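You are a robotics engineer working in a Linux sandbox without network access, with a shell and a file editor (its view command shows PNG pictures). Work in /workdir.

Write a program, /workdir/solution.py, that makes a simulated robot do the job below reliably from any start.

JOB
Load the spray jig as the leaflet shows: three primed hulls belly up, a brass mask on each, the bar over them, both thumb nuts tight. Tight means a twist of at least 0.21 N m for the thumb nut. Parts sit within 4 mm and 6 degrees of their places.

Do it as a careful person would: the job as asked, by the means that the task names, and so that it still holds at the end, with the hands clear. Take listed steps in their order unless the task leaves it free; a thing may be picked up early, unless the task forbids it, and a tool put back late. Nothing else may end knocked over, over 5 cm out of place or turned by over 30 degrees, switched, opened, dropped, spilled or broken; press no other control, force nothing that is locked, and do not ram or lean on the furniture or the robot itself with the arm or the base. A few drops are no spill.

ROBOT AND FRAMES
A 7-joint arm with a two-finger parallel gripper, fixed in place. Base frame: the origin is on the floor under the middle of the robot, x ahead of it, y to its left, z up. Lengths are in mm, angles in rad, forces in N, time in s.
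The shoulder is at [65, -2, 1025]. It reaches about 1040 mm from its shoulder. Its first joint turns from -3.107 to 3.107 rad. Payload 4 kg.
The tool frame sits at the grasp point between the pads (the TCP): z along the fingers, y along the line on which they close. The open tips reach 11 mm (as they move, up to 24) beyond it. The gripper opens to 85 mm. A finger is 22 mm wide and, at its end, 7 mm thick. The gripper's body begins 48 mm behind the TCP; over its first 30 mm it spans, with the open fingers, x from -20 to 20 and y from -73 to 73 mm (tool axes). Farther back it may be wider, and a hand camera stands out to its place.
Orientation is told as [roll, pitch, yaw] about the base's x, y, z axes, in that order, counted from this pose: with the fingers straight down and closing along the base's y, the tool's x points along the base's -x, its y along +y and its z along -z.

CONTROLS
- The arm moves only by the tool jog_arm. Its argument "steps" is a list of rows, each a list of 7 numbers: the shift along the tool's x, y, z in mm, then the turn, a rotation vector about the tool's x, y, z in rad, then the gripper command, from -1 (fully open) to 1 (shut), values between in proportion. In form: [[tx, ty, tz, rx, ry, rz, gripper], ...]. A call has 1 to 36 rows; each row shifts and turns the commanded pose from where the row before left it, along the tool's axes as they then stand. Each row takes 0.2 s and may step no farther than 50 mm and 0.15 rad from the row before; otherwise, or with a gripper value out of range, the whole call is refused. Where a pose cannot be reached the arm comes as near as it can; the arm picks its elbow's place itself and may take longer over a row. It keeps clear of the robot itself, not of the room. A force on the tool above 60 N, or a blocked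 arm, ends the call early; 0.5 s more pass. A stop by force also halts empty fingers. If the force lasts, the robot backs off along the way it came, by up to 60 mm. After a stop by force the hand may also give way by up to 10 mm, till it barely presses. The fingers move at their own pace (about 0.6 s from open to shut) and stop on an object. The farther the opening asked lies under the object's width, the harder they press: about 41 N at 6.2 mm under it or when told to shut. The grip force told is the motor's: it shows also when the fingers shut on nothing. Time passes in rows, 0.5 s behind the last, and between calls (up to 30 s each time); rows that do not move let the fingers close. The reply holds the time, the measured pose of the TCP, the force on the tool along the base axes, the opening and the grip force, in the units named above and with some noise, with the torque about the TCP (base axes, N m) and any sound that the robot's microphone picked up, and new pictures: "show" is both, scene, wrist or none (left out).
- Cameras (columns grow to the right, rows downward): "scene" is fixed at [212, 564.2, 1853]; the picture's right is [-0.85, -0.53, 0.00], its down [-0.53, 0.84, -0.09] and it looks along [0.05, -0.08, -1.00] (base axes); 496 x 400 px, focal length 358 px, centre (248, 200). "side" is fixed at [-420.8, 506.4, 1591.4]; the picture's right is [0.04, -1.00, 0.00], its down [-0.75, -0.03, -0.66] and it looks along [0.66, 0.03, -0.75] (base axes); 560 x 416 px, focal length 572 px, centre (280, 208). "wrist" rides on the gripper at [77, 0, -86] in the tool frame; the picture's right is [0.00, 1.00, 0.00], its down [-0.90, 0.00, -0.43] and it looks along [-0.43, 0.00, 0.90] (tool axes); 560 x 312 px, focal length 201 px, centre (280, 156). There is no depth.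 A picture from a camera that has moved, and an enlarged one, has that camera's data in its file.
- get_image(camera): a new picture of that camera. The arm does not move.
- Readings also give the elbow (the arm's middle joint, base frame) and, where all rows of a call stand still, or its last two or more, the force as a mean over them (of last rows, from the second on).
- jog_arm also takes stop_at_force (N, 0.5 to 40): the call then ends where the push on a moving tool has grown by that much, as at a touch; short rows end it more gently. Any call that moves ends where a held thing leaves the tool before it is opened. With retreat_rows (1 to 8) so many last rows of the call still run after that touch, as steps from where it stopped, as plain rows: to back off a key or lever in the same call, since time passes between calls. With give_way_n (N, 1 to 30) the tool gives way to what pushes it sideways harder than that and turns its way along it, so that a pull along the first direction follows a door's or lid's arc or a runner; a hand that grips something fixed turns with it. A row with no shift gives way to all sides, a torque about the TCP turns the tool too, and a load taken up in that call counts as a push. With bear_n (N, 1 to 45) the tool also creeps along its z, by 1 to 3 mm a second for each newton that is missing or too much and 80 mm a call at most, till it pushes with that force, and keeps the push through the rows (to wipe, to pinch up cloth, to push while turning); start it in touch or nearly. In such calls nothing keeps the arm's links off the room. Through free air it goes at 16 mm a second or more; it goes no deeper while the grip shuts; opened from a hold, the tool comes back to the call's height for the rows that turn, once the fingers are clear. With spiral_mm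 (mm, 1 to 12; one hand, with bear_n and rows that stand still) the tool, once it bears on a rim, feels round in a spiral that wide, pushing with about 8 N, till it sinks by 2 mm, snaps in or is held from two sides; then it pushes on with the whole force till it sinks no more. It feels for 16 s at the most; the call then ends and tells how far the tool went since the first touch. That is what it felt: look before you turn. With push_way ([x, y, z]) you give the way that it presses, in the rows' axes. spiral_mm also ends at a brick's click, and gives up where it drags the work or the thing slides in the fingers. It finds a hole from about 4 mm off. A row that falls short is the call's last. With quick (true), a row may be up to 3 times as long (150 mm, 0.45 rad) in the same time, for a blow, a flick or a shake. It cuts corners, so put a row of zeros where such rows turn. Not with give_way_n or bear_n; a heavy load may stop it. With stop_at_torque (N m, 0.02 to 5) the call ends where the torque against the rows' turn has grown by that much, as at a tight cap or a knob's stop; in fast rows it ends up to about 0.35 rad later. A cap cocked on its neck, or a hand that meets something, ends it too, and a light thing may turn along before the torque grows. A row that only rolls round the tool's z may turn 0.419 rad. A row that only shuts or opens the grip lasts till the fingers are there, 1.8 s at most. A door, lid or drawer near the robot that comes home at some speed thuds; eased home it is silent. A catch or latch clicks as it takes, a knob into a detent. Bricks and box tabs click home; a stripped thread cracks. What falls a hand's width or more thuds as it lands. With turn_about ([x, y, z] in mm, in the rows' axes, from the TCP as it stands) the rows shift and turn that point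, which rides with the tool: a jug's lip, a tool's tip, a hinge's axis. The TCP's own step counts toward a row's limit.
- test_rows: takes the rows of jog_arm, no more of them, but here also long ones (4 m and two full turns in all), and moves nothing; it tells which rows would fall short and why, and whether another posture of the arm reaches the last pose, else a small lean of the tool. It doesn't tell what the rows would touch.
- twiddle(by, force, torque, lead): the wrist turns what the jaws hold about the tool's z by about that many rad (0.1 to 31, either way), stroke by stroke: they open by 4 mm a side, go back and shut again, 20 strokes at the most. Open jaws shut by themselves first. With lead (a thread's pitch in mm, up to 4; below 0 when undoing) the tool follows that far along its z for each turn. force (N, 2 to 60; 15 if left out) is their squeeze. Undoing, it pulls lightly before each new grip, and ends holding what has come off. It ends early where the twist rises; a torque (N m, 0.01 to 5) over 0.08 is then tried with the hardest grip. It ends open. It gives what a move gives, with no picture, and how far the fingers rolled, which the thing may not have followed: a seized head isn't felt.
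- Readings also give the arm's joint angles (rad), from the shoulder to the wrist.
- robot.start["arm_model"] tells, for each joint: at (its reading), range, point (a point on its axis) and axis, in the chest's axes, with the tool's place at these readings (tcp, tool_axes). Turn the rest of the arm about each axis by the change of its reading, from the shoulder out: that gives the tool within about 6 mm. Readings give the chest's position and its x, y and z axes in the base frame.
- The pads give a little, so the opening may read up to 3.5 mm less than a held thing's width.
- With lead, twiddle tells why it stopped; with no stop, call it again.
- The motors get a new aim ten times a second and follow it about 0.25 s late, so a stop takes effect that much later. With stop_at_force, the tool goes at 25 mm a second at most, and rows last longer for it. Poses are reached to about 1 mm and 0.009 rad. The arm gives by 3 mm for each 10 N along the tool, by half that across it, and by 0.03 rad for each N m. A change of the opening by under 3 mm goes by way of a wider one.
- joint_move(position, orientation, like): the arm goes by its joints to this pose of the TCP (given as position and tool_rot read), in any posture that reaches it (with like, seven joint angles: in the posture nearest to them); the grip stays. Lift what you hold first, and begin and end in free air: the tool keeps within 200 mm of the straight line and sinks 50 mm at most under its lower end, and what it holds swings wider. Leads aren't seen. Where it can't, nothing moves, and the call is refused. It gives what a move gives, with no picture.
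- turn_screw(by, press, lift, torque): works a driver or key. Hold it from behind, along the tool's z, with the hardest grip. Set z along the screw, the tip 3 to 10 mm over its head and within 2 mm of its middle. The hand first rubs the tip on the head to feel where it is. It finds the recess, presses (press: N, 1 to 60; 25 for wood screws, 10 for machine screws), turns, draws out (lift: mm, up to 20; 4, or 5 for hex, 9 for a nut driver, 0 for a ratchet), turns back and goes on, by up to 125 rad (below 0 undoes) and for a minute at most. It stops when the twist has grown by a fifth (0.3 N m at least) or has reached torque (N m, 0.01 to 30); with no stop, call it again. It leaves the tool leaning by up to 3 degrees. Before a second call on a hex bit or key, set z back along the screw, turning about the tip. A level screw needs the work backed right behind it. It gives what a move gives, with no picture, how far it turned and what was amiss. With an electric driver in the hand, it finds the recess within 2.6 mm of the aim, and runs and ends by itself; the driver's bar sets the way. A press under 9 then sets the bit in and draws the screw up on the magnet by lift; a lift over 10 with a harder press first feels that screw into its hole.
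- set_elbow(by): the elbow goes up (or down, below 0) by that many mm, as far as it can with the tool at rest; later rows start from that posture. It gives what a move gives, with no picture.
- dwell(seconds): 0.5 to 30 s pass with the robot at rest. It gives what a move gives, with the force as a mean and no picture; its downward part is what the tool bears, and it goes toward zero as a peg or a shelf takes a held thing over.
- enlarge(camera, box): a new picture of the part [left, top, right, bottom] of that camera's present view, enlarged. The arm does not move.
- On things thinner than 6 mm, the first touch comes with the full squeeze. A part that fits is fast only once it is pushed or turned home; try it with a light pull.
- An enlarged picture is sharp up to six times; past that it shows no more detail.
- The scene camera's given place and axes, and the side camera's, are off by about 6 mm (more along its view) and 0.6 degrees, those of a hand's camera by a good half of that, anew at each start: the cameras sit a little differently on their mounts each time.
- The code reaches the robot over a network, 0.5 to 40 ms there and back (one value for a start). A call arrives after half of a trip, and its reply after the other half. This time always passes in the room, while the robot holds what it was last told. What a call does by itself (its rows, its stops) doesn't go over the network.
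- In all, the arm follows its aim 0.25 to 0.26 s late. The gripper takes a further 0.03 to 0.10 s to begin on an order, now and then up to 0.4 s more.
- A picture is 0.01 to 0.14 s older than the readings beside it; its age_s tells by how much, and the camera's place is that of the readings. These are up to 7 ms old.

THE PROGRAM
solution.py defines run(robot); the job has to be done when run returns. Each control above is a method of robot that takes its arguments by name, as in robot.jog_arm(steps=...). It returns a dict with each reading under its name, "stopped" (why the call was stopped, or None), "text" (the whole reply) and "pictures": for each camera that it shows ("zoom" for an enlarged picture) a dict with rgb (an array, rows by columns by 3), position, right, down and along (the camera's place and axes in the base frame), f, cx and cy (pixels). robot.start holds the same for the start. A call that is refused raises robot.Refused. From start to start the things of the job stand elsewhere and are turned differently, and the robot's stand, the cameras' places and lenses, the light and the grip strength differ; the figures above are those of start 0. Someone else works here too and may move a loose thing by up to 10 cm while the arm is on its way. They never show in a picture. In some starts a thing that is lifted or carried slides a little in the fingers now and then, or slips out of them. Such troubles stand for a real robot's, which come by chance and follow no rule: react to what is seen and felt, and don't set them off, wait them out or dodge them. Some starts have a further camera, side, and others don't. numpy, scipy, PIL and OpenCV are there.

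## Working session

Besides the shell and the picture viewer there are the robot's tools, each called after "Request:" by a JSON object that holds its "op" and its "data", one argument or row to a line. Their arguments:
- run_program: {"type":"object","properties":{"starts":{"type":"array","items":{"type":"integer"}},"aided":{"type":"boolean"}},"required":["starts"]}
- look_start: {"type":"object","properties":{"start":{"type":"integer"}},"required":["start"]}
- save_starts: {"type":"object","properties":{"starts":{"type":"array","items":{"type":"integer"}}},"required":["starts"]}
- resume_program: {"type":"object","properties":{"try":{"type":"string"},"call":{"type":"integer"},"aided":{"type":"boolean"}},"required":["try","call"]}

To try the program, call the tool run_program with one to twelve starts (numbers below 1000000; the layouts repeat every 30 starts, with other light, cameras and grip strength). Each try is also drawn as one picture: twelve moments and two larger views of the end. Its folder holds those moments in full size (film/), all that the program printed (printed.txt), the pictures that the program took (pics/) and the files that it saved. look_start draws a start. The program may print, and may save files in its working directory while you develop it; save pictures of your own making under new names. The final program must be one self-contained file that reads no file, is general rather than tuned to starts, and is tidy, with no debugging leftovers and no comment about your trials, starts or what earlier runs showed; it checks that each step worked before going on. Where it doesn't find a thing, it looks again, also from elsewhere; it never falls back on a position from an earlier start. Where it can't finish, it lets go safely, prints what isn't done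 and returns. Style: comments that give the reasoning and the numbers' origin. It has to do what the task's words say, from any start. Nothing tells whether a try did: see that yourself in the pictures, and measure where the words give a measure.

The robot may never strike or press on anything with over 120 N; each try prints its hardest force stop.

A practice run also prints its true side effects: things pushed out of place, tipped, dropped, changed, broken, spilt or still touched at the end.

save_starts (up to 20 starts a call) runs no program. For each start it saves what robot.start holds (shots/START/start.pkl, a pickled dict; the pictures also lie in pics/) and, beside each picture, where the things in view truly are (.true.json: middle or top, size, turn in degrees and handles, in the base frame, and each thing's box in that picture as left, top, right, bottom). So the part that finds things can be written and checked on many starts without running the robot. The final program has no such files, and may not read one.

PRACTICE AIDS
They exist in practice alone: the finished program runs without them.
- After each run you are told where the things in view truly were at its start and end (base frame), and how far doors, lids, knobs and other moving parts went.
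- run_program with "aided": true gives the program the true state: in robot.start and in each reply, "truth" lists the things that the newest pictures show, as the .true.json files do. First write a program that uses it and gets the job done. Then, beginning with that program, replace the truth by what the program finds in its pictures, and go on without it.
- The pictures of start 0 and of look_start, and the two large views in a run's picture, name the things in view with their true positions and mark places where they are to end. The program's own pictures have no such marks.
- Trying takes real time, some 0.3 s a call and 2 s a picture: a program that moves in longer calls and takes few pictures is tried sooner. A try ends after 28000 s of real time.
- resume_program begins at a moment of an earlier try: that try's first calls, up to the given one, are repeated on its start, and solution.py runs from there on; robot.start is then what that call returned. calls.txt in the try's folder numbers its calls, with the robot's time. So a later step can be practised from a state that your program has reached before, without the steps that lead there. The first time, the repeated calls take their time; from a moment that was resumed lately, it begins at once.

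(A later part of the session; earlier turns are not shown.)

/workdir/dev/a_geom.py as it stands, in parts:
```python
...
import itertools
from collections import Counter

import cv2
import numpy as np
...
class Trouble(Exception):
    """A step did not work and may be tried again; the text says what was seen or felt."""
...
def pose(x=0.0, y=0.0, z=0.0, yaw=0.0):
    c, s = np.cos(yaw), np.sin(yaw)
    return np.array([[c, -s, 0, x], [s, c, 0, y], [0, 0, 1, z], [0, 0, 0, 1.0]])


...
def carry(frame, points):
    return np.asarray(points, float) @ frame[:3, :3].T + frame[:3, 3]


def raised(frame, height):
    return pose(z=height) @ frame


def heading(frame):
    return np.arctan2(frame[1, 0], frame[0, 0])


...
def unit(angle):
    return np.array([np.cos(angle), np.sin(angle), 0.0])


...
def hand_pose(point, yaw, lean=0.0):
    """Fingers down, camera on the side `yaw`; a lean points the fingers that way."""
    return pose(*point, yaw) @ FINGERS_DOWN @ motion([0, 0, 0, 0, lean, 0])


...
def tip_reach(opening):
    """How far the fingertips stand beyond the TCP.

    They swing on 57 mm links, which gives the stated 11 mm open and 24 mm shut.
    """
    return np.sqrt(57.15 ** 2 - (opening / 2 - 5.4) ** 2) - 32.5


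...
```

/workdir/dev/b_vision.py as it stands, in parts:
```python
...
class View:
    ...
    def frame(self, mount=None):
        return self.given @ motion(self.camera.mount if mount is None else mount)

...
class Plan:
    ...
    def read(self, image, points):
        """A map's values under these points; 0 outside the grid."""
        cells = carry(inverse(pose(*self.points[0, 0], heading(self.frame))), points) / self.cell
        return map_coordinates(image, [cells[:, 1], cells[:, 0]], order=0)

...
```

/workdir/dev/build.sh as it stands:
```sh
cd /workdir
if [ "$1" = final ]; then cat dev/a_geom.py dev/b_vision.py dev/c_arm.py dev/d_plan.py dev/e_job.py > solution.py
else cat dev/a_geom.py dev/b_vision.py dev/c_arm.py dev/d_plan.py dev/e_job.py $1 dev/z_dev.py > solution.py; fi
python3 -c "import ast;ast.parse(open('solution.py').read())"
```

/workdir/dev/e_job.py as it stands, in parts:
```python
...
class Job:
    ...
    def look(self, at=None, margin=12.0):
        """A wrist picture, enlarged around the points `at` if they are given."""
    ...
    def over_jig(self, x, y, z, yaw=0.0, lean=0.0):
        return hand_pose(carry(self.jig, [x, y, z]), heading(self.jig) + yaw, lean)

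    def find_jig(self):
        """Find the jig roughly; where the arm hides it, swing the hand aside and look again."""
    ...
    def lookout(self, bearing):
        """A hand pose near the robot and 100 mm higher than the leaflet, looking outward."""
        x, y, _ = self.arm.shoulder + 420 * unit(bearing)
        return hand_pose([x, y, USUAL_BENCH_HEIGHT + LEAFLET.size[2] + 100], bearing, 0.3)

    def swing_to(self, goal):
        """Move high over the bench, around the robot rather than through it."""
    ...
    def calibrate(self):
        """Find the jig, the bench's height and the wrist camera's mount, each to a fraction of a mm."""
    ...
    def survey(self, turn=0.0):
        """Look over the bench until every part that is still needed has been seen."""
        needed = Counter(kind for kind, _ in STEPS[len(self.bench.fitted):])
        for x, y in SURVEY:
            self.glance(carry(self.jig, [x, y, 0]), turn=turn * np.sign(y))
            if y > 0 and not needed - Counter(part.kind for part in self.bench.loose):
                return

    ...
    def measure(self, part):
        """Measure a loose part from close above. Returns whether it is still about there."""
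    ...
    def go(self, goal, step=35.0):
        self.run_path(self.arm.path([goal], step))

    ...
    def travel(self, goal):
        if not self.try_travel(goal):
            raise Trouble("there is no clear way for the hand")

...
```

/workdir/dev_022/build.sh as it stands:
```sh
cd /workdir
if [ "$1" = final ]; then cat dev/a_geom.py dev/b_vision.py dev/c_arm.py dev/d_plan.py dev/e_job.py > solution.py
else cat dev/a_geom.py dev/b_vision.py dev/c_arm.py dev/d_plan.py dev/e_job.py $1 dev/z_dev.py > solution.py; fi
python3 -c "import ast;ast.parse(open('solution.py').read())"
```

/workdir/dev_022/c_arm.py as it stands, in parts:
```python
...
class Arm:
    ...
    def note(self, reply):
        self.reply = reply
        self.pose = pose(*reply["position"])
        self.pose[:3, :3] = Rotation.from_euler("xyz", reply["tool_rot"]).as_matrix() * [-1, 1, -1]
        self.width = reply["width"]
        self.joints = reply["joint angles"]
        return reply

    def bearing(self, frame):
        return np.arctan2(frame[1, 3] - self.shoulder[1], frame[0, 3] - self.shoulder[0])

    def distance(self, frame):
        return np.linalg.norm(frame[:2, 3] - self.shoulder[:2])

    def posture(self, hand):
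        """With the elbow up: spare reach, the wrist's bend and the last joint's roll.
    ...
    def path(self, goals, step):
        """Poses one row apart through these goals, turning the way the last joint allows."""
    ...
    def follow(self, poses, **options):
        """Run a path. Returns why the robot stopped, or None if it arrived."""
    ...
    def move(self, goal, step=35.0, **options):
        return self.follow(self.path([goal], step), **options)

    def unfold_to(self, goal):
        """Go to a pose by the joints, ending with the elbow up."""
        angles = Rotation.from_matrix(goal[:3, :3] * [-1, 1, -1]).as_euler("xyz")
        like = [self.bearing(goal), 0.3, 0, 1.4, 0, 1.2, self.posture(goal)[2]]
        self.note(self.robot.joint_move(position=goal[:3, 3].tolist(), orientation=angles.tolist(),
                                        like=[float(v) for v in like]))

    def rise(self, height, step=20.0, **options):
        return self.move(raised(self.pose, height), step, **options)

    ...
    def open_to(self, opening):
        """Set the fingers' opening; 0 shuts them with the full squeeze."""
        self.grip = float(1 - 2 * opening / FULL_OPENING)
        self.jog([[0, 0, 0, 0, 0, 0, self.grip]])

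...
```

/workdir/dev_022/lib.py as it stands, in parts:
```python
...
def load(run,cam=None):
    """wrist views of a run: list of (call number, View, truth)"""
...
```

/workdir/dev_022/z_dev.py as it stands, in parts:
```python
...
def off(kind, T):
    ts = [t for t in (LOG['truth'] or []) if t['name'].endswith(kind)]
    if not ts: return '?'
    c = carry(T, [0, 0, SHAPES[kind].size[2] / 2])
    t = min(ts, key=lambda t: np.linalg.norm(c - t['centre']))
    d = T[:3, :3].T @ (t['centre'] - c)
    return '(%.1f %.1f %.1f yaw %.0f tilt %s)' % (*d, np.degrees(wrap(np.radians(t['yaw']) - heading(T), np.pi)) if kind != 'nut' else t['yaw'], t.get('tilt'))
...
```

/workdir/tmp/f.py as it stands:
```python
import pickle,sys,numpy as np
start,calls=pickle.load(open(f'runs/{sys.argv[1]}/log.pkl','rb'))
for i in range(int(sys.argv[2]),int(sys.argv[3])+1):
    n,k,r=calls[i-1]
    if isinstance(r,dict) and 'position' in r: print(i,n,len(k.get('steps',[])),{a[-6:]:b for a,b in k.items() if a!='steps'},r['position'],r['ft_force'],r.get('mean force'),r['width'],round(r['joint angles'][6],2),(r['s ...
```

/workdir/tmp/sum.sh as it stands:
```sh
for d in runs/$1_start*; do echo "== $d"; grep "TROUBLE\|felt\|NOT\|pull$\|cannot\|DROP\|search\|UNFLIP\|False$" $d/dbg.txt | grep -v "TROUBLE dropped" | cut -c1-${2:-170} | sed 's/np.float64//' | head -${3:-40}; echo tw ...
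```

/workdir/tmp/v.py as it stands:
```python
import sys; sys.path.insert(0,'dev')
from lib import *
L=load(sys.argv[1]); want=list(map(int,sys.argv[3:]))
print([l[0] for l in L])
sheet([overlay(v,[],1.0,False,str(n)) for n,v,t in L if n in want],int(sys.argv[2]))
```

```bash
cd /workdir; sh tmp/sum.sh 023 165 22 | sed 's/TROUBLE stopped in row/T row/; s/the held thing left the tool; the command/left/'
```

```text
== runs/023_start19
[32] TROUBLE the fingers shut to 0 mm, which is not the hull 0.1 (-101.0,245.9,25.9 yaw 156.8 tilt 179.6)
[51] DROP hull (-18.3,41.2,75.9 yaw 39.1 tilt 0.3)
[69] search hull 3 [7. 9. 0.] ('(-0.7,48.9,18.3 yaw -132.7 tilt 6.3)', (0.76), '(-0.4 -0.0 -1.3 yaw -0 tilt 0)')
[69] plan hull D627 lean 0.1/-0.0 cost 0.7 False
[73] plan hull D628 lean 0.1/0.0 cost 0.7 False
[104] search hull 3 [0. 0. 0.] ('(-101.9,256.8,0.2 yaw -138.6 tilt 3.2)', (0.8), '(-1.1 -0.2 -0.2 yaw 1 tilt 0)')
[104] plan hull D648 lean 0.1/0.0 cost 0.0 False
[108] plan hull D650 lean 0.1/0.0 cost 0.0 False
[139] search hull 3 [0. 0. 0.] ('(-101.4,259.0,0.2 yaw -138.5 tilt 3.1)', (0.79), '(-1.2 -0.1 -0.2 yaw 1 tilt 0)')
[139] plan hull D650 lean 0.1/-0.0 cost 0.0 False
[143] plan hull D651 lean 0.1/0.0 cost 0.0 False
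[174] search hull 3 [0. 0. 0.] ('(-101.9,259.7,1.1 yaw 41.4 tilt 3.7)', (0.8), '(-0.9 0.0 -1.2 yaw 1 tilt 0)')
[174] plan hull D650 lean 0.1/0.0 cost 0.0 False
[205] search hull 3 [0. 0. 0.] ('(-100.6,258.0,0.1 yaw 41.6 tilt 3.0)', (0.84), '(-0.6 0.2 -0.1 yaw 0 tilt 0)')
[205] plan hull D650 lean 0.1/-0.0 cost 0.0 False
[236] search hull 3 [0. 0. 0.] ('(-99.6,259.9,0.3 yaw 41.9 tilt 2.9)', (0.85), '(-0.6 -0.4 -0.3 yaw 0 tilt 0)')
[236] plan hull D652 lean 0.1/-0.0 cost 0.0 False
[267] search hull 3 [0. 0. 0.] ('(-99.2,260.8,0.3 yaw 41.5 tilt 2.8)', (0.85), '(0.4 0.3 -0.3 yaw 1 tilt 0)')
[267] plan hull D653 lean 0.0/0.0 cost 0.0 False
[298] search hull 3 [0. 0. 0.] ('(-100.4,257.8,0.1 yaw 41.5 tilt 3.0)', (0.85), '(0.4 -0.4 -0.2 yaw 0 tilt 0)')
[298] plan hull D650 lean 0.1/-0.0 cost 0.0 False
[329] search hull 3 [0. 0. 0.] ('(-97.9,258.7,-0.4 yaw 42.0 tilt 3.7)', (0.85), '(-0.0 -0.5 0.3 yaw 0 tilt 0)')
twist
== runs/023_start2
[49] DROP hull (8.7,158.2,75.9 yaw 0.6 tilt 0.2)
[67] search hull 3 [-7. 13.  0.] ('(11.9,175.6,0.8 yaw -12.2 tilt 2.6)', (0.8), '(-0.8 0.4 -0.8 yaw 0 tilt 0)')
[67] plan hull D502 lean 0.0/0.0 cost 2.0 False
[98] search hull 3 [0. 0. 0.] ('(119.1,259.1,0.7 yaw 2.8 tilt 1.4)', (0.84), '(-1.0 -0.1 -0.7 yaw 0 tilt 0)')
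[184] DROP mask (-22.7,-20.8,75.2 yaw 29.7 tilt 0.1)
[202] search mask 3 [ 10. -98.   0.] ('(-65.9,-98.3,14.6 yaw 97.9 tilt 89.8)', (0.72), '(0.1 1.6 1.1 yaw 0 tilt 90)')
[202] plan mask D533 lean 0.5/1.1 cost -4.3 False
[235] search mask 3 [0. 0. 0.] ('(1.4,201.6,-0.8 yaw -14.7 tilt 1.1)', (0.87), '(-0.7 -0.1 0.1 yaw -0 tilt 0)')
[245] T row 9: lefte 0.0 (1.4,201.5,118.7 yaw 71.5 tilt 179.9)
[263] search mask 3 [ 2. -0.  0.] ('(1.3,200.5,-0.6 yaw -2.1 tilt 0.7)', (0.88), '(-0.7 -0.4 -0.1 yaw 0 tilt 0)')
[300] DROP mask (12.0,-133.8,74.6 yaw 54.0 tilt 0.3)
[318] search mask 3 [22.  6.  0.] ('(41.8,-142.2,-0.9 yaw 30.3 tilt 0.4)', (0.85), '(-0.2 0.0 0.3 yaw -0 tilt 0)')
[343] plan mask D853 lean 1.0/1.0 cost 14.5 False
[396] DROP bar (0.0,0.9,74.1 yaw 90.0 tilt 0.1)
[414] search bar 3 [-1. -2.  0.] ('(-18.9,7.7,31.2 yaw 89.7 tilt 8.3)', (0.73), '(3.3 0.1 0.9 yaw 0 tilt 9)')
[414] plan bar D518 lean 0.1/-0.0 cost 3.2 False
[445] search bar 3 [0. 0. 0.] ('(81.0,420.1,-0.1 yaw -161.4 tilt 1.1)', (0.99), '(0.5 0.3 0.1 yaw 0 tilt 0)')
[477] TROUBLE the fingers shut to 0 mm, which is not the nut 0.0 (-138.9,-306.0,29.0 yaw -56.9 tilt 179.8)
[496] DROP nut (-32.0,-189.0,74.2 yaw 63.8 tilt 0.2)
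[514] search nut 3 [ 92. -33.   0.] ('(9.3,-279.3,0.8 yaw -161.9 tilt 0.7)', (0.88), '(0.4 0.2 -0.8 yaw 169 tilt 0)')
[527] DROP nut (7.3,-224.6,74.8 yaw -118.9 tilt 0.2)
[545] search nut 3 [126.  -2.   0.] ('(97.0,-316.9,18.3 yaw -136.7 tilt 179.7)', (0.96), '(0.8 0.6 0.3 yaw 14 tilt 180)')
twist 0.38 0.39
== runs/023_start25
[37] DROP hull (-35.5,44.8,75.6 yaw 17.1 tilt 0.2)
[55] search hull 3 [-2. 24.  0.] ('(-15.2,64.4,17.5 yaw 164.6 tilt 0.9)', (0.75), '(0.7 0.5 -0.5 yaw 0 tilt 0)')
[112] plan hull D809 lean 0.3/0.3 cost 3.8 False
[116] plan hull D808 lean 0.3/0.3 cost 3.8 False
[171] DROP mask (-0.5,64.8,37.3 yaw -179.8 tilt 0.2)
[189] search mask 3 [-2.  2.  0.] ('(-1.9,75.6,15.5 yaw 179.4 tilt 14.2)', (0.66), '(0.9 0.4 0.6 yaw -0 tilt 10)')
[189] plan mask D591 lean 0.2/-0.0 cost 1.9 False
[198] T row 10: left 0.0 (-3.4,61.5,124.4 yaw 84.7 tilt 166.0)
[216] search mask 3 [0. 0. 0.] ('(-0.5,67.6,16.3 yaw 6.0 tilt 1.6)', (0.7), '(-1.1 0.0 0.1 yaw -0 tilt 0)')
[256] DROP mask (-26.3,-100.1,74.7 yaw 140.8 tilt 0.2)
[274] search mask 3 [   4. -102.    0.] ('(-113.8,-169.5,19.7 yaw 65.0 tilt 109.7)', (0.92), '(-0.1 -0.8 -1.2 yaw -0 tilt 109)')
[274] plan mask D425 lean 0.4/1.5 cost 4.9 False
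[305] search mask 3 [ 0. -7.  0.] ('(71.5,-229.8,0.2 yaw -48.3 tilt 0.8)', (0.79), '(-0.6 -0.4 -0.8 yaw 0 tilt 0)')
[315] T row 9: lefte 0.0 (70.8,-228.6,116.0 yaw 39.3 tilt 179.7)
[333] search mask 3 [-0. -1.  0.] ('(70.4,-228.0,0.0 yaw 134.7 tilt 0.8)', (0.81), '(0.6 0.9 -0.7 yaw 0 tilt 0)')
[343] T row 11: left 0.0 (71.0,-227.7,122.3 yaw 39.5 tilt 179.7)
[361] search mask 3 [  6. -22.   0.] ('(56.2,-249.7,-0.1 yaw -16.5 tilt 0.4)', (0.88), '(-1.3 -0.4 -0.5 yaw 0 tilt 0)')
[396] T row 11: left 0.0 (141.5,-330.7,123.1 yaw -49.9 tilt 179.9)
[414] search mask 3 [0. 0. 0.] ('(143.2,-330.6,-0.2 yaw -146.1 tilt 0.7)', (0.86), '(1.8 -0.7 -0.5 yaw 0 tilt 0)')
[426] T row 9: lefte 0.0 (91.3,-235.0,122.5 yaw 2.0 tilt 179.6)
[444] search mask 3 [ 64. -12.   0.] ('(128.5,-289.8,-0.1 yaw -130.8 tilt 1.0)', (0.85), '(1.1 -0.8 -0.6 yaw -0 tilt 0)')
[482] DROP bar (-39.7,-22.3,74.6 yaw 89.1 tilt 0.1)
twist
== runs/023_start27
[37] DROP hull (-0.6,-44.0,72.6 yaw 0.1 tilt 0.4)
[55] search hull 3 [-15.  16.   0.] ('(0.9,-16.9,15.2 yaw 8.7 tilt 11.3)', (0.85), '(-0.7 -0.1 -0.1 yaw 0 tilt 9)')
[55] plan hull D549 lean 0.2/0.0 cost 4.1 False
[86] search hull 3 [0. 0. 0.] ('(-58.6,319.2,-0.8 yaw 43.4 tilt 4.9)', (0.85), '(-0.4 0.4 0.8 yaw -0 tilt 0)')
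[86] plan hull D652 lean 0.1/0.0 cost 0.0 False
[117] search hull 3 [0. 0. 0.] ('(-57.5,318.7,-0.5 yaw 42.8 tilt 5.1)', (0.84), '(-0.8 -0.5 0.5 yaw 0 tilt 0)')
[117] plan hull D652 lean 0.1/-0.0 cost 0.0 False
[148] search hull 3 [0. 0. 0.] ('(-58.9,320.1,-0.3 yaw 42.7 tilt 4.3)', (0.86), '(-0.9 -0.3 0.3 yaw 0 tilt 0)')
[148] plan hull D652 lean 0.1/0.0 cost 0.0 False
[179] search hull 3 [0. 0. 0.] ('(-60.6,317.5,-0.8 yaw 43.3 tilt 4.9)', (0.85), '(-0.9 0.1 0.8 yaw -0 tilt 0)')
[179] plan hull D649 lean 0.1/0.0 cost 0.0 False
[210] search hull 3 [0. 0. 0.] ('(-58.2,318.3,0.2 yaw 43.0 tilt 4.2)', (0.84), '(-0.2 0.5 -0.2 yaw 0 tilt 0)')
[210] plan hull D652 lean 0.1/-0.0 cost 0.0 False
[241] search hull 3 [0. 0. 0.] ('(-59.5,318.7,1.0 yaw 42.7 tilt 3.5)', (0.86), '(-0.4 -0.5 -1.0 yaw 0 tilt 0)')
[241] plan hull D651 lean 0.1/-0.0 cost 0.0 False
[272] search hull 3 [0. 0. 0.] ('(-59.8,318.3,0.1 yaw 42.9 tilt 4.1)', (0.86), '(0.0 0.4 -0.1 yaw 0 tilt 0)')
[272] plan hull D651 lean 0.1/-0.0 cost 0.0 False
[303] search hull 3 [0. 0. 0.] ('(-60.5,318.2,-0.1 yaw 43.0 tilt 4.1)', (0.86), '(-0.4 -0.0 0.1 yaw -0 tilt 0)')
[303] plan hull D650 lean 0.1/-0.0 cost 0.0 False
[334] search hull 3 [0. 0. 0.] ('(-60.3,320.5,0.9 yaw 43.0 tilt 3.8)', (0.86), '(-1.2 -0.4 -1.0 yaw 0 tilt 0)')
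[334] plan hull D652 lean 0.1/0.0 cost 0.0 False
[365] search hull 3 [0. 0. 0.] ('(-58.9,319.8,-0.3 yaw 42.9 tilt 4.4)', (0.84), '(-0.7 -0.1 0.2 yaw 0 tilt 0)')
twist
== runs/023_start28
[42] DROP hull (1.0,-66.7,56.4 yaw 0.3 tilt 0.1)
[60] search hull 3 [-0. -1.  0.] ('(-7.9,-65.9,14.3 yaw 180.0 tilt 3.1)', (0.74), '(-0.2 -0.4 -0.4 yaw 0 tilt 3)')
[60] plan hull D483 lean 0.1/0.0 cost 2.1 False
[64] plan hull D484 lean 0.1/0.0 cost 2.1 False
[95] search hull 3 [0. 0. 0.] ('(-20.3,-261.0,1.1 yaw -62.0 tilt 6.8)', (0.87), '(-1.2 -0.1 -1.1 yaw 0 tilt 0)')
[95] plan hull D487 lean 0.1/-0.0 cost 0.5 False
[126] search hull 3 [0. 0. 0.] ('(-19.7,-259.5,1.0 yaw 117.5 tilt 1.8)', (0.89), '(0.4 0.4 -1.1 yaw -0 tilt 0)')
[157] plan hull D515 lean 0.0/0.0 cost 0.0 False
[198] plan hull D794 lean 0.3/0.3 cost 3.8 False
[254] DROP mask (0.2,65.9,57.2 yaw -179.9 tilt 0.2)
[272] search mask 3 [ 0. -1.  0.] ('(0.6,66.7,12.2 yaw 179.7 tilt 1.5)', (0.65), '(0.3 0.5 0.1 yaw -1 tilt 0)')
[286] DROP mask (0.2,67.6,56.1 yaw 179.8 tilt 0.1)
[304] search mask 3 [-0. -0.  0.] ('(-0.5,64.4,13.5 yaw 0.7 tilt 3.4)', (0.62), '(-0.7 1.0 -1.1 yaw -0 tilt 0)')
[304] plan mask D522 lean 0.1/-0.0 cost 1.8 False
[335] search mask 3 [0. 0. 0.] ('(-19.4,259.4,0.3 yaw 136.9 tilt 3.9)', (0.78), '(1.0 -0.0 -0.9 yaw -1 tilt 0)')
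[335] plan mask D605 lean 0.1/-0.0 cost 0.0 False
[366] search mask 3 [0. 0. 0.] ('(-20.8,258.8,0.5 yaw -49.7 tilt 5.1)', (0.79), '(-0.8 -1.0 -1.1 yaw -0 tilt 0)')
[366] plan mask D603 lean 0.1/-0.0 cost 0.0 False
[397] search mask 3 [0. 0. 0.] ('(-20.9,258.7,0.5 yaw 131.6 tilt 4.4)', (0.77), '(0.8 0.6 -1.2 yaw -0 tilt 0)')
[397] plan mask D603 lean 0.1/-0.0 cost 0.0 False
[428] search mask 3 [0. 0. 0.] ('(-21.9,258.9,0.5 yaw -47.1 tilt 4.8)', (0.79), '(-0.9 -0.2 -1.1 yaw 0 tilt 0)')
[428] plan mask D603 lean 0.1/0.0 cost 0.0 False
twist
== runs/023_start29
[68] DROP hull (-25.0,68.7,75.8 yaw -30.7 tilt 0.1)
[86] search hull 3 [-15.  15.   0.] ('(-30.7,95.0,15.8 yaw 151.7 tilt 4.9)', (0.82), '(-0.6 -0.7 -0.8 yaw -1 tilt 5)')
[86] plan hull D618 lean 0.1/-0.0 cost 2.0 False
[90] plan hull D618 lean 0.1/-0.0 cost 1.9 False
[121] search hull 3 [0. 0. 0.] ('(-102.2,319.0,-0.1 yaw 32.7 tilt 2.3)', (0.84), '(0.2 -0.1 0.0 yaw 0 tilt 0)')
[121] plan hull D635 lean 0.0/0.0 cost 0.0 False
[152] search hull 3 [0. 0. 0.] ('(-98.5,320.5,0.7 yaw 32.8 tilt 1.1)', (0.86), '(0.4 0.6 -0.7 yaw 0 tilt 0)')
[180] plan hull D770 lean 0.2/0.2 cost 2.0 False
[234] DROP mask (-21.0,-2.9,78.6 yaw 161.1 tilt 0.3)
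[252] search mask 3 [  6. -43.   0.] ('(-55.5,-20.1,29.2 yaw -167.1 tilt 85.2)', (0.89), '(0.1 2.1 -0.1 yaw 0 tilt 85)')
[265] DROP mask (0.8,65.6,73.0 yaw 179.7 tilt 0.3)
[283] search mask 3 [ 21. -26.   0.] ('(-2.8,45.9,24.2 yaw 178.1 tilt 64.3)', (0.86), '(0.0 -0.2 0.5 yaw -0 tilt 64)')
[283] plan mask D638 lean 0.1/1.0 cost -1.1 False
[314] search mask 3 [0. 0. 0.] ('(-123.3,298.9,0.1 yaw -103.9 tilt 2.9)', (0.75), '(-0.6 0.1 -0.7 yaw -0 tilt 0)')
[314] plan mask D606 lean 0.1/0.0 cost 0.1 False
[334] search mask 3 [26. 55.  0.] ('(-62.1,326.8,-0.0 yaw -102.1 tilt 2.1)', (0.7), '(-0.4 0.8 -0.6 yaw 0 tilt 0)')
[379]   felt (0.1 -3.1 25.2 | -2 1 -53) None
[390]   felt (-0.6 0.8 -0.2 | -4 21 18) stopped in row 3: it sank and bears again, or is h
[455] search mask 3 [-233.  135.    0.] ('(-60.9,-30.2,32.9 yaw 8.4 tilt 112.0)', (0.93), '(0.8 -0.2 -0.5 yaw -0 tilt 112)')
[455] plan bar D517 lean 0.0/0.0 cost 1.9 False
twist
```

```bash
cd /workdir; sed -n '/^\[305\]/,/^\[482\]/p' runs/023_start25/dbg.txt | grep -v search | cut -c1-150; python3 tmp/f.py 023_start25 311 316 | cut -c1-170;  python3 tmp/f.py 023_start25 339 344 | cut -c1-170; grep -c "left the" runs/023_start28/dbg.txt; python3 tmp/v.py 023_start25 3 309 314 337 342 395 425 | cut -c1-600
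```

```text
[305] plan mask D613 lean 0.0/0.0 cost 0.1 True
[309] measure mask 0/180 1.0 
[314] held (0.6 -0.6 0.0 | 0 -0 1) 0.99 (0.6 -0.7 -0.2 | -1 0 1) 0.99 true (0.2 -0.7 -0.7 yaw 0 tilt 0) w 11.8
[315] TROUBLE stopped in row 9: the held thing left the tool; the commande 0.0 (70.8,-228.6,116.0 yaw 39.3 tilt 179.7)
[333] plan mask D611 lean 0.0/0.0 cost 0.1 True
[337] measure mask 1/-0 1.0 
[342] held (-0.4 -0.2 0.0 | 0 -0 0) 0.99 (-0.4 -0.1 -0.1 | 7 -1 1) 0.99 true (0.5 0.6 -0.7 yaw 0 tilt 0) w 12.0
[343] TROUBLE stopped in row 11: the held thing left the tool; the command 0.0 (71.0,-227.7,122.3 yaw 39.5 tilt 179.7)
[361] plan mask D600 lean 0.0/0.0 cost 0.4 True
[365] measure mask 1/180 1.0 
[370] held (0.7 0.5 0.0 | 0 0 1) 1.0 (0.8 0.2 -0.4 | -5 1 1) 0.99 true (0.5 0.4 -0.7 yaw 0 tilt 0) w 12.1
[375] held (0.0 -0.6 0.0 | 0 0 1) 1.0 (0.0 0.3 -0.5 | 32 -3 15) 0.89 true (-0.7 -0.2 -0.4 yaw -0 tilt 0) w 12.1
[378]   down (0.8 -0.1 -0.3 | 2 -0 3) stopped in row 11: the force o
[381]   put (0.9 0.4 0.0 | 0 0 4) 0.82 true (-0.3 0.5 -0.7 yaw -0 tilt 0)
[384]   touch -0.7
[386] plan mask D698 lean 0.0/0.0 cost 0.1 True
[390] measure mask 1/0 1.0 
[395] held (0.7 0.4 0.0 | -0 -0 1) 0.98 (0.7 0.5 -0.1 | 2 0 1) 0.99 true (-0.2 0.6 -0.7 yaw -0 tilt 0) w 11.8
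[396] TROUBLE stopped in row 11: the held thing left the tool; the command 0.0 (141.5,-330.7,123.1 yaw -49.9 tilt 179.9)
[414] plan mask D700 lean 0.0/0.0 cost 0.1 True
[418] measure mask 2/180 1.0 
[423] held (-0.9 -0.6 0.0 | -0 -0 6) 0.98 (-0.9 -0.8 -0.2 | -6 -0 6) 0.99 true (-0.0 -1.5 -0.7 yaw 0 tilt 0) w 12.1
[426] TROUBLE stopped in row 9: the held thing left the tool; the commande 0.0 (91.3,-235.0,122.5 yaw 2.0 tilt 179.6)
[444] plan mask D677 lean 0.0/0.0 cost 0.1 True
[448] measure mask 1/-180 1.0 
[453] held (-0.7 -1.0 0.0 | 0 -0 -0) 0.98 (-0.7 -1.1 -0.1 | -3 -0 -0) 0.99 true (-0.1 -1.7 -0.7 yaw -0 tilt 0) w 12.0
[458] held (1.3 -0.4 -0.0 | -0 0 -68) 0.99 (1.2 -0.6 -0.6 | 4 1 -67) 0.99 true (0.7 -1.0 -0.8 yaw -4 tilt 0) w 12.0
[461]   down (-0.5 -0.5 -0.2 | -1 0 5) stopped in row 11: the force o
[464]   put (-0.1 -0.1 0.0 | 0 0 3) 0.8 true (-1.1 -0.3 -0.7 yaw -0 tilt 0)
[467]   touch -0.5
[469] plan bar D415 lean 0.0/0.0 cost 0.3 True
[473] measure bar 1/-0 0.98 
[478] held (-0.1 -0.3 0.0 | -0 -0 -1) 1.0 (-0.3 -0.4 -0.6 | -0 6 -1) 0.99 true (0.2 0.4 -0.0 yaw 0 tilt 0) w 25.9
[482] DROP bar (-39.7,-22.3,74.6 yaw 89.1 tilt 0.1)
311 jog_arm 16 {'_force': 6} [530.8, 391.9, 800.4] [0.1, -0.4, -0.1] [-0.17, -0.13, -0.12] 27.9 0.23 
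312 jog_arm 6 {'_force': 6} [530.8, 391.6, 786.1] [-0.8, 0.5, 0.4] [0.0, -0.2, -0.09] 27.9 0.21 
313 jog_arm 1 {} [530.8, 391.5, 786.1] [-0.4, 0.4, 0.7] [-0.21, 0.15, 0.23] 11.8 0.21 
315 jog_arm 11 {} [530.4, 391.4, 856.0] [0.1, 0.1, 1.4] None 0.0 0.25 stopped in row 9: the held thing left the too
316 jog_arm 1 {} [529.9, 390.5, 856.2] [1.2, -0.8, 0.3] [-0.03, -0.21, 0.2] 19.8 0.25 
339 jog_arm 16 {'_force': 6} [529.4, 392.3, 799.7] [0.0, -0.4, 0.2] [-0.1, 0.23, -0.02] 27.7 0.21 
340 jog_arm 6 {'_force': 6} [529.6, 391.5, 786.9] [0.7, 0.0, 0.3] [0.08, -0.01, -0.1] 27.7 0.21 
341 jog_arm 1 {} [529.6, 391.5, 786.9] [0.1, 0.9, 0.7] [-0.22, 0.17, 0.11] 12.0 0.21 
343 jog_arm 11 {} [529.9, 392.2, 862.3] [0.1, -0.6, 0.0] [0.1, 0.16, -0.18] 0.0 0.26 stopped in row 11: the held thing left the to
344 jog_arm 1 {} [529.9, 392.2, 862.2] [-0.6, -1.2, -0.5] [0.08, -0.11, -0.09] 20.3 0.26 
1
[3, 5, 7, 9, 11, 20, 24, 28, 33, 43, 47, 51, 55, 59, 63, 68, 73, 79, 88, 92, 97, 102, 107, 116, 120, 125, 136, 141, 146, 152, 161, 166, 177, 181, 185, 189, 193, 204, 208, 212, 216, 220, 225, 230, 238, 247, 252, 262, 266, 270, 274, 278, 293, 297, 301, 305, 309, 314, 321, 325, 329, 333, 337, 342, 349, 353, 357, 361, 365, 370, 375, 381, 390, 395, 402, 406, 410, 414, 418, 423, 432, 436, 440, 444, 448, 453, 458, 464, 473, 478, 488, 492, 496, 500, 504, 508, 512, 516]
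```

View /workdir/tmp/a.png

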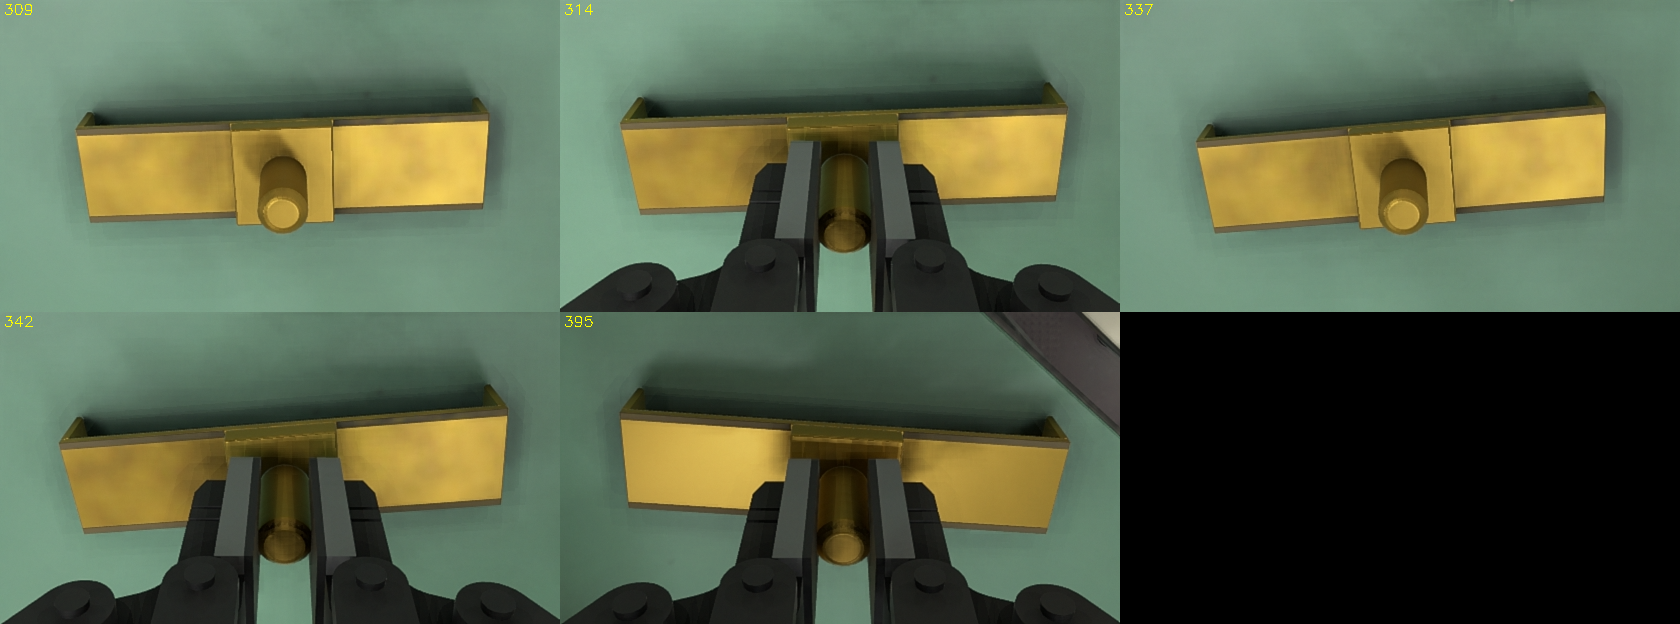

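```bash
cd /workdir; cat > dev/y_drag.py <<'E'


def run(robot):
    job = Job(robot); job.find_jig(); job.calibrate(); job.survey(); arm = job.arm
    for kind, top, way in (("bar", (33, 0, 10), (0, 1, 0)), ("hull", (0, 0, 14), (0, 1, 0)), ("hull", (0, 0, 14), (1, 0, 0)), ("mask", (24, 0, 14.7), (0, 1, 0)), ("nut", (0, 0, 18), (0, 1, 0))):
        part = min([p for p in job.bench.loose if p.kind == kind], key=lambda p: abs(arm.distance(p.frame) - 500))
        yaw = heading(part.frame) + (np.pi / 2 if kind == 'mask' else 0); yaw += np.pi * (np.cos(yaw - heading(job.jig)) < 0)
        arm.open_to(85); job.travel(hand_pose(carry(part.frame, [0, 0, 100]), yaw)); job.measure(part)
        hand = hand_pose(carry(part.frame, top), yaw) @ pose(z=-tip_reach(0))
        arm.open_to(0); job.go(raised(hand, 10)); arm.move(raised(hand, -5), 2, stop_at_force=3)
        d = part.frame[:3, :3] @ way; d *= np.sign(d @ job.jig[:3, 0]) if kind == 'bar' else 1
        r = arm.move(pose(*(20 * d)) @ arm.pose, 2, bear_n=6); f = arm.reply['ft_force']
        arm.rise(75); arm.open_to(85); job.look()
        print(kind, r, f, off(kind, part.frame)); job.measure(part)
E
sh dev/build.sh dev/y_drag.py
```

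```text
(no output)
```

Request:
{"op": "run_program", "data": {
  "starts": [17],
  "aided": true
}}

```text
start 17: the program ran to its end; ended at 6 s after 3 calls; force stops 0; side effects: none; picture: runs/024_start17/film.png
truly, at the start (base frame, mm): primed hull middle [229.0, 455.0, 749.0], turned 117.0 degrees; brass belly mask middle [549.0, 166.0, 761.0], turned 52.0 degrees; primed hull middle [151.0, 624.0, 749.0], turned 88.0 degrees; brass belly mask middle [497.0, 286.0, 761.0], turned 22.0 degrees; primed hull middle [289.0, 705.0, 749.0], turned 103.0 degrees; brass belly mask middle [695.0, 273.0, 761.0], turned 87.0 degrees; clamp bar middle [351.0, 292.0, 745.0], turned -48.0 degrees; thumb nut middle [283.0, 536.0, 749.0], turned -90.0 degrees; thumb nut middle [598.0, 112.0, 749.0], turned -154.0 degrees; side slide middle [33.0, 681.0, 750.0], turned -40.0 degrees
truly, at the end (base frame, mm): primed hull middle [229.0, 455.0, 749.0], turned 117.0 degrees; brass belly mask middle [549.0, 166.0, 761.0], turned 52.0 degrees; primed hull middle [151.0, 624.0, 749.0], turned 88.0 degrees; brass belly mask middle [497.0, 286.0, 761.0], turned 22.0 degrees; primed hull middle [289.0, 705.0, 749.0], turned 103.0 degrees; brass belly mask middle [695.0, 273.0, 761.0], turned 87.0 degrees; clamp bar middle [351.0, 292.0, 745.0], turned -48.0 degrees; thumb nut middle [283.0, 536.0, 749.0], turned -90.0 degrees; thumb nut middle [598.0, 112.0, 749.0], turned -154.0 degrees; side slide middle [33.0, 681.0, 750.0], turned -40.0 degrees
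~~~~~~^^^^^^^^^^^^^^^^^^^^^^^^^^^^^^^^
  File "solution.py", line 1128, in swing_to
    self.arm.unfold_to(self.lookout(end))
    ~~~~~~~~~~~~~~~~~~^^^^^^^^^^^^^^^^^^^
  File "solution.py", line 789, in unfold_to
    self.note(self.robot.joint_move(position=goal[:3, 3].tolist(), orientation=angles.tolist(),
              ~~~~~~~~~~~~~~~~~~~~~^^^^^^^^^^^^^^^^^^^^^^^^^^^^^^^^^^^^^^^^^^^^^^^^^^^^^^^^^^^^
                                    like=[float(v) for v in like]))
                                    ^^^^^^^^^^^^^^^^^^^^^^^^^^^^^^
  File "solution.py", line 1635, in call
    try: out = getattr(s._r, name)(**k)
               ~~~~~~~~~~~~~~~~~~~^^^^^
    return self._answer()
           ~~~~~~~~~~~~^^
Refused: it found no way there; nothing moved

cpu 4
```

```bash
cd /workdir; for r in 022_start17 024_start17; do python3 - $r <<'E'
import pickle,sys,numpy as np
start,calls=pickle.load(open(f'runs/{sys.argv[1]}/log.pkl','rb'))
for n,k,r in calls[:4]:
    print(n,{a:np.round(b,2).tolist() for a,b in k.items() if a not in('steps','camera','box')}, r if isinstance(r,tuple) else (r.get('position'),r.get('joint angles'),r.get('stopped')))
E
done; sed -n '/def lookout/,/def overview/p' dev/e_job.py
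```

```text
jog_arm {} ([19.9, 375.8, 1067.3], [1.672, 0.166, -0.002, 1.606, 0.0, 1.37, 1.468], None)
jog_arm {} ([21.7, 376.1, 1067.8], [1.735, 0.164, 0.082, 1.607, -0.017, 1.368, 1.468], "stopped in row 2: the arm was blocked (arm near the robot's body); the commanded pose is now the measured one")
joint_move {'position': [341.87, 311.66, 1108.0], 'orientation': [0.0, 0.3, -2.31], 'like': [0.84, 0.3, 0.0, 1.4, 0.0, 1.2, 0.0]} ([342.0, 311.4, 1108.1], [0.799, 0.04, -0.033, 1.663, 0.002, 1.136, -0.002], None)
jog_arm {} ([376.0, 349.5, 1040.2], [0.815, 0.202, -0.038, 1.696, 0.037, 0.951, -0.094], None)
jog_arm {} ([19.9, 375.8, 1067.3], [1.672, 0.166, -0.002, 1.606, 0.0, 1.37, 1.468], None)
jog_arm {} ([22.0, 376.3, 1067.9], [1.754, 0.162, 0.106, 1.607, -0.021, 1.368, 1.461], "stopped in row 2: the arm was blocked (arm near the robot's body); the commanded pose is now the measured one")
joint_move {'position': [341.87, 311.66, 1108.0], 'orientation': [0.0, 0.3, -2.31], 'like': [0.84, 0.3, 0.0, 1.4, 0.0, 1.2, 0.0]} ('refused', 'it found no way there; nothing moved')
    def lookout(self, bearing):
        """A hand pose near the robot and 100 mm higher than the leaflet, looking outward."""
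        x, y, _ = self.arm.shoulder + 420 * unit(bearing)
        return hand_pose([x, y, USUAL_BENCH_HEIGHT + LEAFLET.size[2] + 100], bearing, 0.3)

    def swing_to(self, goal):
        """Move high over the bench, around the robot rather than through it."""
        start, end = self.arm.bearing(self.arm.pose), self.arm.bearing(goal)
        vias = [self.lookout((start + end) / 2)] if abs(end - start) > 0.8 else []
        if self.arm.follow(self.arm.path(vias + [goal], 35.0)):
            # Folded close to its body, the arm can block itself; a move by the joints frees it.
            self.arm.unfold_to(self.lookout(end))
            self.go(goal)

    def overview(self):
```

```bash
cd /workdir; cat > dev/y_block.py <<'E'


def run(robot):
    job = Job(robot); job.find_jig(); arm = job.arm
    def show(t, r=None): print(t, str(r)[:50], arm.pose[:3, 3].round(), arm.joints)
    show('start')
    variant = int(robot.start['pictures']['scene']['position'][0] * 10) % 2
    goal = job.over_jig(-60, 0, 300, 0, 0.3)
    show('direct', arm.move(goal))
    if variant:
        show('out', arm.move(pose(*(70 * unit(arm.bearing(arm.pose)))) @ arm.pose, 15))
    else:
        show('side', arm.move(pose(*(70 * unit(arm.bearing(arm.pose) - 1.2))) @ arm.pose, 15))
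    try: arm.unfold_to(job.lookout(arm.bearing(goal))); show('joints')
    except robot.Refused as e: show('joints', e)
    show('direct', arm.move(goal))
E
sh dev/build.sh dev/y_block.py
```

```text
(no output)
```

Request:
{"op": "run_program", "data": {
  "starts": [17,47,77],
  "aided": true
}}

```text
start 17: the program ran to its end; ended at 15 s after 4 calls; force stops 0; side effects: none; picture: runs/025_start17/film.png
truly, at the start (base frame, mm): primed hull middle [229.0, 455.0, 749.0], turned 117.0 degrees; brass belly mask middle [549.0, 166.0, 761.0], turned 52.0 degrees; primed hull middle [151.0, 624.0, 749.0], turned 88.0 degrees; brass belly mask middle [497.0, 286.0, 761.0], turned 22.0 degrees; primed hull middle [289.0, 705.0, 749.0], turned 103.0 degrees; brass belly mask middle [695.0, 273.0, 761.0], turned 87.0 degrees; clamp bar middle [351.0, 292.0, 745.0], turned -48.0 degrees; thumb nut middle [283.0, 536.0, 749.0], turned -90.0 degrees; thumb nut middle [598.0, 112.0, 749.0], turned -154.0 degrees; side slide middle [33.0, 681.0, 750.0], turned -40.0 degrees
truly, at the end (base frame, mm): primed hull middle [229.0, 455.0, 749.0], turned 117.0 degrees; brass belly mask middle [549.0, 166.0, 761.0], turned 52.0 degrees; primed hull middle [151.0, 624.0, 749.0], turned 88.0 degrees; brass belly mask middle [497.0, 286.0, 761.0], turned 22.0 degrees; primed hull middle [289.0, 705.0, 749.0], turned 103.0 degrees; brass belly mask middle [695.0, 273.0, 761.0], turned 87.0 degrees; clamp bar middle [351.0, 292.0, 745.0], turned -48.0 degrees; thumb nut middle [283.0, 536.0, 749.0], turned -90.0 degrees; thumb nut middle [598.0, 112.0, 749.0], turned -154.0 degrees; spray jig leaflet middle [561.0, 540.0, 873.0], turned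 -50.0 degrees
start None [  20.  376. 1067.] [1.672, 0.166, -0.002, 1.606, 0.0, 1.37, 1.468]
direct None [ 376.  350. 1041.] [1.293, 0.206, 0.545, 1.717, -0.127, 0.949, 0.052]
side None [ 441.  325. 1041.] [1.101, 0.279, 0.545, 1.628, -0.234, 0.984, 0.272]
joints None [ 341.  312. 1108.] [0.695, 0.044, -0.145, 1.662, 0.009, 1.134, -0.003]
direct None [ 377.  349. 1040.] [0.672, 0.208, -0.211, 1.693, 0.091, 0.949, -0.15]
cpu 3

start 47: the program ran to its end; ended at 14 s after 4 calls; force stops 0; side effects: none; picture: runs/025_start47/film.png
truly, at the start (base frame, mm): primed hull middle [229.0, 455.0, 749.0], turned 117.0 degrees; brass belly mask middle [549.0, 166.0, 761.0], turned 52.0 degrees; primed hull middle [151.0, 624.0, 749.0], turned 88.0 degrees; brass belly mask middle [497.0, 286.0, 761.0], turned 22.0 degrees; primed hull middle [289.0, 705.0, 749.0], turned 103.0 degrees; brass belly mask middle [695.0, 273.0, 761.0], turned 87.0 degrees; clamp bar middle [351.0, 292.0, 745.0], turned -48.0 degrees; thumb nut middle [283.0, 536.0, 749.0], turned -90.0 degrees; thumb nut middle [598.0, 112.0, 749.0], turned -154.0 degrees
truly, at the end (base frame, mm): primed hull middle [229.0, 455.0, 749.0], turned 117.0 degrees; brass belly mask middle [549.0, 166.0, 761.0], turned 52.0 degrees; primed hull middle [151.0, 624.0, 749.0], turned 88.0 degrees; brass belly mask middle [497.0, 286.0, 761.0], turned 22.0 degrees; primed hull middle [289.0, 705.0, 749.0], turned 103.0 degrees; brass belly mask middle [695.0, 273.0, 761.0], turned 87.0 degrees; clamp bar middle [351.0, 292.0, 745.0], turned -48.0 degrees; thumb nut middle [283.0, 536.0, 749.0], turned -90.0 degrees; thumb nut middle [598.0, 112.0, 749.0], turned -154.0 degrees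; spray jig leaflet middle [561.0, 540.0, 873.0], turned -50.0 degrees
start None [ 434.  150. 1107.] [-0.059, 0.264, -0.59, 1.403, 0.147, 1.517, 2.618]
direct None [ 372.  359. 1040.] [0.642, 0.22, -0.284, 1.688, 0.127, 0.944, -0.204]
side None [ 439.  334. 1040.] [0.515, 0.284, -0.257, 1.599, 0.08, 0.963, -0.019]
joints None [ 336.  316. 1108.] [0.553, 0.054, -0.319, 1.653, 0.028, 1.141, -0.026]
direct None [ 372.  359. 1040.] [0.696, 0.218, -0.213, 1.682, 0.098, 0.949, -0.171]
cpu 3

start 77: the program ran to its end; ended at 15 s after 4 calls; force stops 0; side effects: none; picture: runs/025_start77/film.png
truly, at the start (base frame, mm): primed hull middle [229.0, 455.0, 749.0], turned 117.0 degrees; brass belly mask middle [549.0, 166.0, 761.0], turned 52.0 degrees; primed hull middle [151.0, 624.0, 749.0], turned 88.0 degrees; brass belly mask middle [497.0, 286.0, 761.0], turned 22.0 degrees; primed hull middle [289.0, 705.0, 749.0], turned 103.0 degrees; brass belly mask middle [695.0, 273.0, 761.0], turned 87.0 degrees; clamp bar middle [351.0, 292.0, 745.0], turned -48.0 degrees; thumb nut middle [283.0, 536.0, 749.0], turned -90.0 degrees; thumb nut middle [598.0, 112.0, 749.0], turned -154.0 degrees; spray jig leaflet middle [561.0, 540.0, 873.0], turned -50.0 degrees
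truly, at the end (base frame, mm): primed hull middle [229.0, 455.0, 749.0], turned 117.0 degrees; brass belly mask middle [549.0, 166.0, 761.0], turned 52.0 degrees; primed hull middle [151.0, 624.0, 749.0], turned 88.0 degrees; brass belly mask middle [497.0, 286.0, 761.0], turned 22.0 degrees; primed hull middle [289.0, 705.0, 749.0], turned 103.0 degrees; brass belly mask middle [695.0, 273.0, 761.0], turned 87.0 degrees; clamp bar middle [351.0, 292.0, 745.0], turned -48.0 degrees; thumb nut middle [283.0, 536.0, 749.0], turned -90.0 degrees; thumb nut middle [598.0, 112.0, 749.0], turned -154.0 degrees; spray jig leaflet middle [561.0, 540.0, 873.0], turned -50.0 degrees
start None [ 446.  310. 1045.] [0.625, 0.457, -0.08, 1.269, 0.037, 1.415, 2.44]
direct None [ 374.  350. 1040.] [1.084, 0.192, 0.283, 1.714, -0.051, 0.942, -0.023]
out None [ 420.  401. 1040.] [1.068, 0.353, 0.311, 1.501, -0.12, 1.005, 0.028]
joints None [ 339.  313. 1108.] [0.641, 0.049, -0.208, 1.655, 0.012, 1.141, -0.012]
direct None [ 373.  350. 1039.] [0.682, 0.206, -0.209, 1.702, 0.091, 0.944, -0.152]
cpu 4
```

```bash
cd /workdir; python3 - <<'E'
def sub(path, old, new):
    s=open(path).read(); assert s.count(old)==1,(path,old,s.count(old)); open(path,'w').write(s.replace(old,new))
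def between(path, a, b, new):
    s=open(path).read(); i=s.index(a); j=s.index(b,i) if b else len(s); open(path,'w').write(s[:i]+new+s[j:])
c='dev/c_arm.py'; e='dev/e_job.py'
between(c,'    def unfold_to','    def rise','''    def unfold_to(self, goal):
        """Go to a pose by the joints, ending with the elbow up; nothing moves if there is no way."""
        angles = Rotation.from_matrix(goal[:3, :3] * [-1, 1, -1]).as_euler("xyz")
        like = np.array([self.bearing(goal), 0.3, 0, 1.4, 0, 1.2, self.posture(goal)[2]])
        with suppress(self.robot.Refused):
            self.note(self.robot.joint_move(position=goal[:3, 3].tolist(), orientation=angles.tolist(),
                                            like=like.tolist()))

''')
sub('dev/a_geom.py','from collections import Counter\n','from collections import Counter\nfrom contextlib import suppress\n')
between(e,'    def swing_to','    def overview','''    def swing_to(self, goal):
        """Move high over the bench, around the robot rather than through it."""
        arm, end = self.arm, self.arm.bearing(goal)
        for _ in range(3):
            # With the first joint near 1.7, the posture that rows choose can jam the shoulder on the body.
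            if arm.joints[0] > 1.5:
                arm.unfold_to(self.lookout(end))
            start = arm.bearing(arm.pose)
            vias = [self.lookout((start + end) / 2)] if abs(end - start) > 0.8 else []
            stopped = arm.follow(arm.path(vias + [goal], 35.0))
            if not stopped:
                return
            arm.move(pose(*(60 * unit(arm.bearing(arm.pose)))) @ arm.pose, 15)
        raise Trouble(stopped)

''')
s=open('dev/y_drag.py').read()
s=s.replace("job.find_jig(); job.calibrate()","job.find_jig(); arm = job.arm; arm.open_to(85); print(arm.move(job.over_jig(-60, 0, 300, 0, 0.3)), arm.joints); print(arm.move(pose(*(60 * unit(arm.bearing(arm.pose)))) @ arm.pose, 15), arm.joints); job.calibrate()")
open('dev/y_drag.py','w').write(s)
E
sh dev/build.sh dev/y_drag.py
```

```text
(no output)
```

Request:
{"op": "run_program", "data": {
  "starts": [17],
  "aided": true
}}

```text
start 17: the program ran to its end; ended at 148 s after 87 calls; force stops 0; side effects: none; picture: runs/026_start17/film.png
truly, at the start (base frame, mm): primed hull middle [229.0, 455.0, 749.0], turned 117.0 degrees; brass belly mask middle [549.0, 166.0, 761.0], turned 52.0 degrees; primed hull middle [151.0, 624.0, 749.0], turned 88.0 degrees; brass belly mask middle [497.0, 286.0, 761.0], turned 22.0 degrees; primed hull middle [289.0, 705.0, 749.0], turned 103.0 degrees; brass belly mask middle [695.0, 273.0, 761.0], turned 87.0 degrees; clamp bar middle [351.0, 292.0, 745.0], turned -48.0 degrees; thumb nut middle [283.0, 536.0, 749.0], turned -90.0 degrees; thumb nut middle [598.0, 112.0, 749.0], turned -154.0 degrees; side slide middle [33.0, 681.0, 750.0], turned -40.0 degrees
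truly, at the end (base frame, mm): primed hull middle [205.0, 467.0, 749.0], turned 117.0 degrees; brass belly mask middle [538.0, 177.0, 761.0], turned 53.0 degrees; primed hull middle [151.0, 624.0, 749.0], turned 88.0 degrees; brass belly mask middle [497.0, 286.0, 761.0], turned 22.0 degrees; primed hull middle [289.0, 705.0, 749.0], turned 103.0 degrees; brass belly mask middle [695.0, 273.0, 761.0], turned 87.0 degrees; clamp bar middle [362.0, 302.0, 745.0], turned -52.0 degrees; thumb nut middle [283.0, 536.0, 749.0], turned -90.0 degrees; thumb nut middle [590.0, 128.0, 749.0], turned -154.0 degrees; blue t-shirt middle [873.0, -49.0, 762.0]; folded green t-shirt middle [693.0, -211.0, 792.0], turned -45.0 degrees; folded green t-shirt middle [696.0, -207.0, 750.0], turned -46.0 degrees; folded orange t-shirt middle [701.0, -211.0, 771.0], turned -44.0 degrees; spray jig leaflet middle [561.0, 540.0, 873.0], turned -50.0 degrees
None [1.295, 0.209, 0.552, 1.716, -0.133, 0.948, 0.058]
None [1.218, 0.351, 0.525, 1.532, -0.213, 1.007, 0.11]
bar None [-0.5, -1.8, 6.3] (-0.3 -14.5 -0.0 yaw -4 tilt 0)
hull None [1.3, 1.0, 6.6] (0.1 17.2 -0.1 yaw 0 tilt 0)
hull None [1.0, -0.7, 6.4] (21.1 16.7 -0.1 yaw 0 tilt 0)
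mask None [1.2, -2.5, 7.6] (1.8 15.6 -0.7 yaw 1 tilt 0)
nut None [1.4, -2.2, 7.0] (1.5 17.8 -0.0 yaw -154 tilt 0)
cpu 25
```

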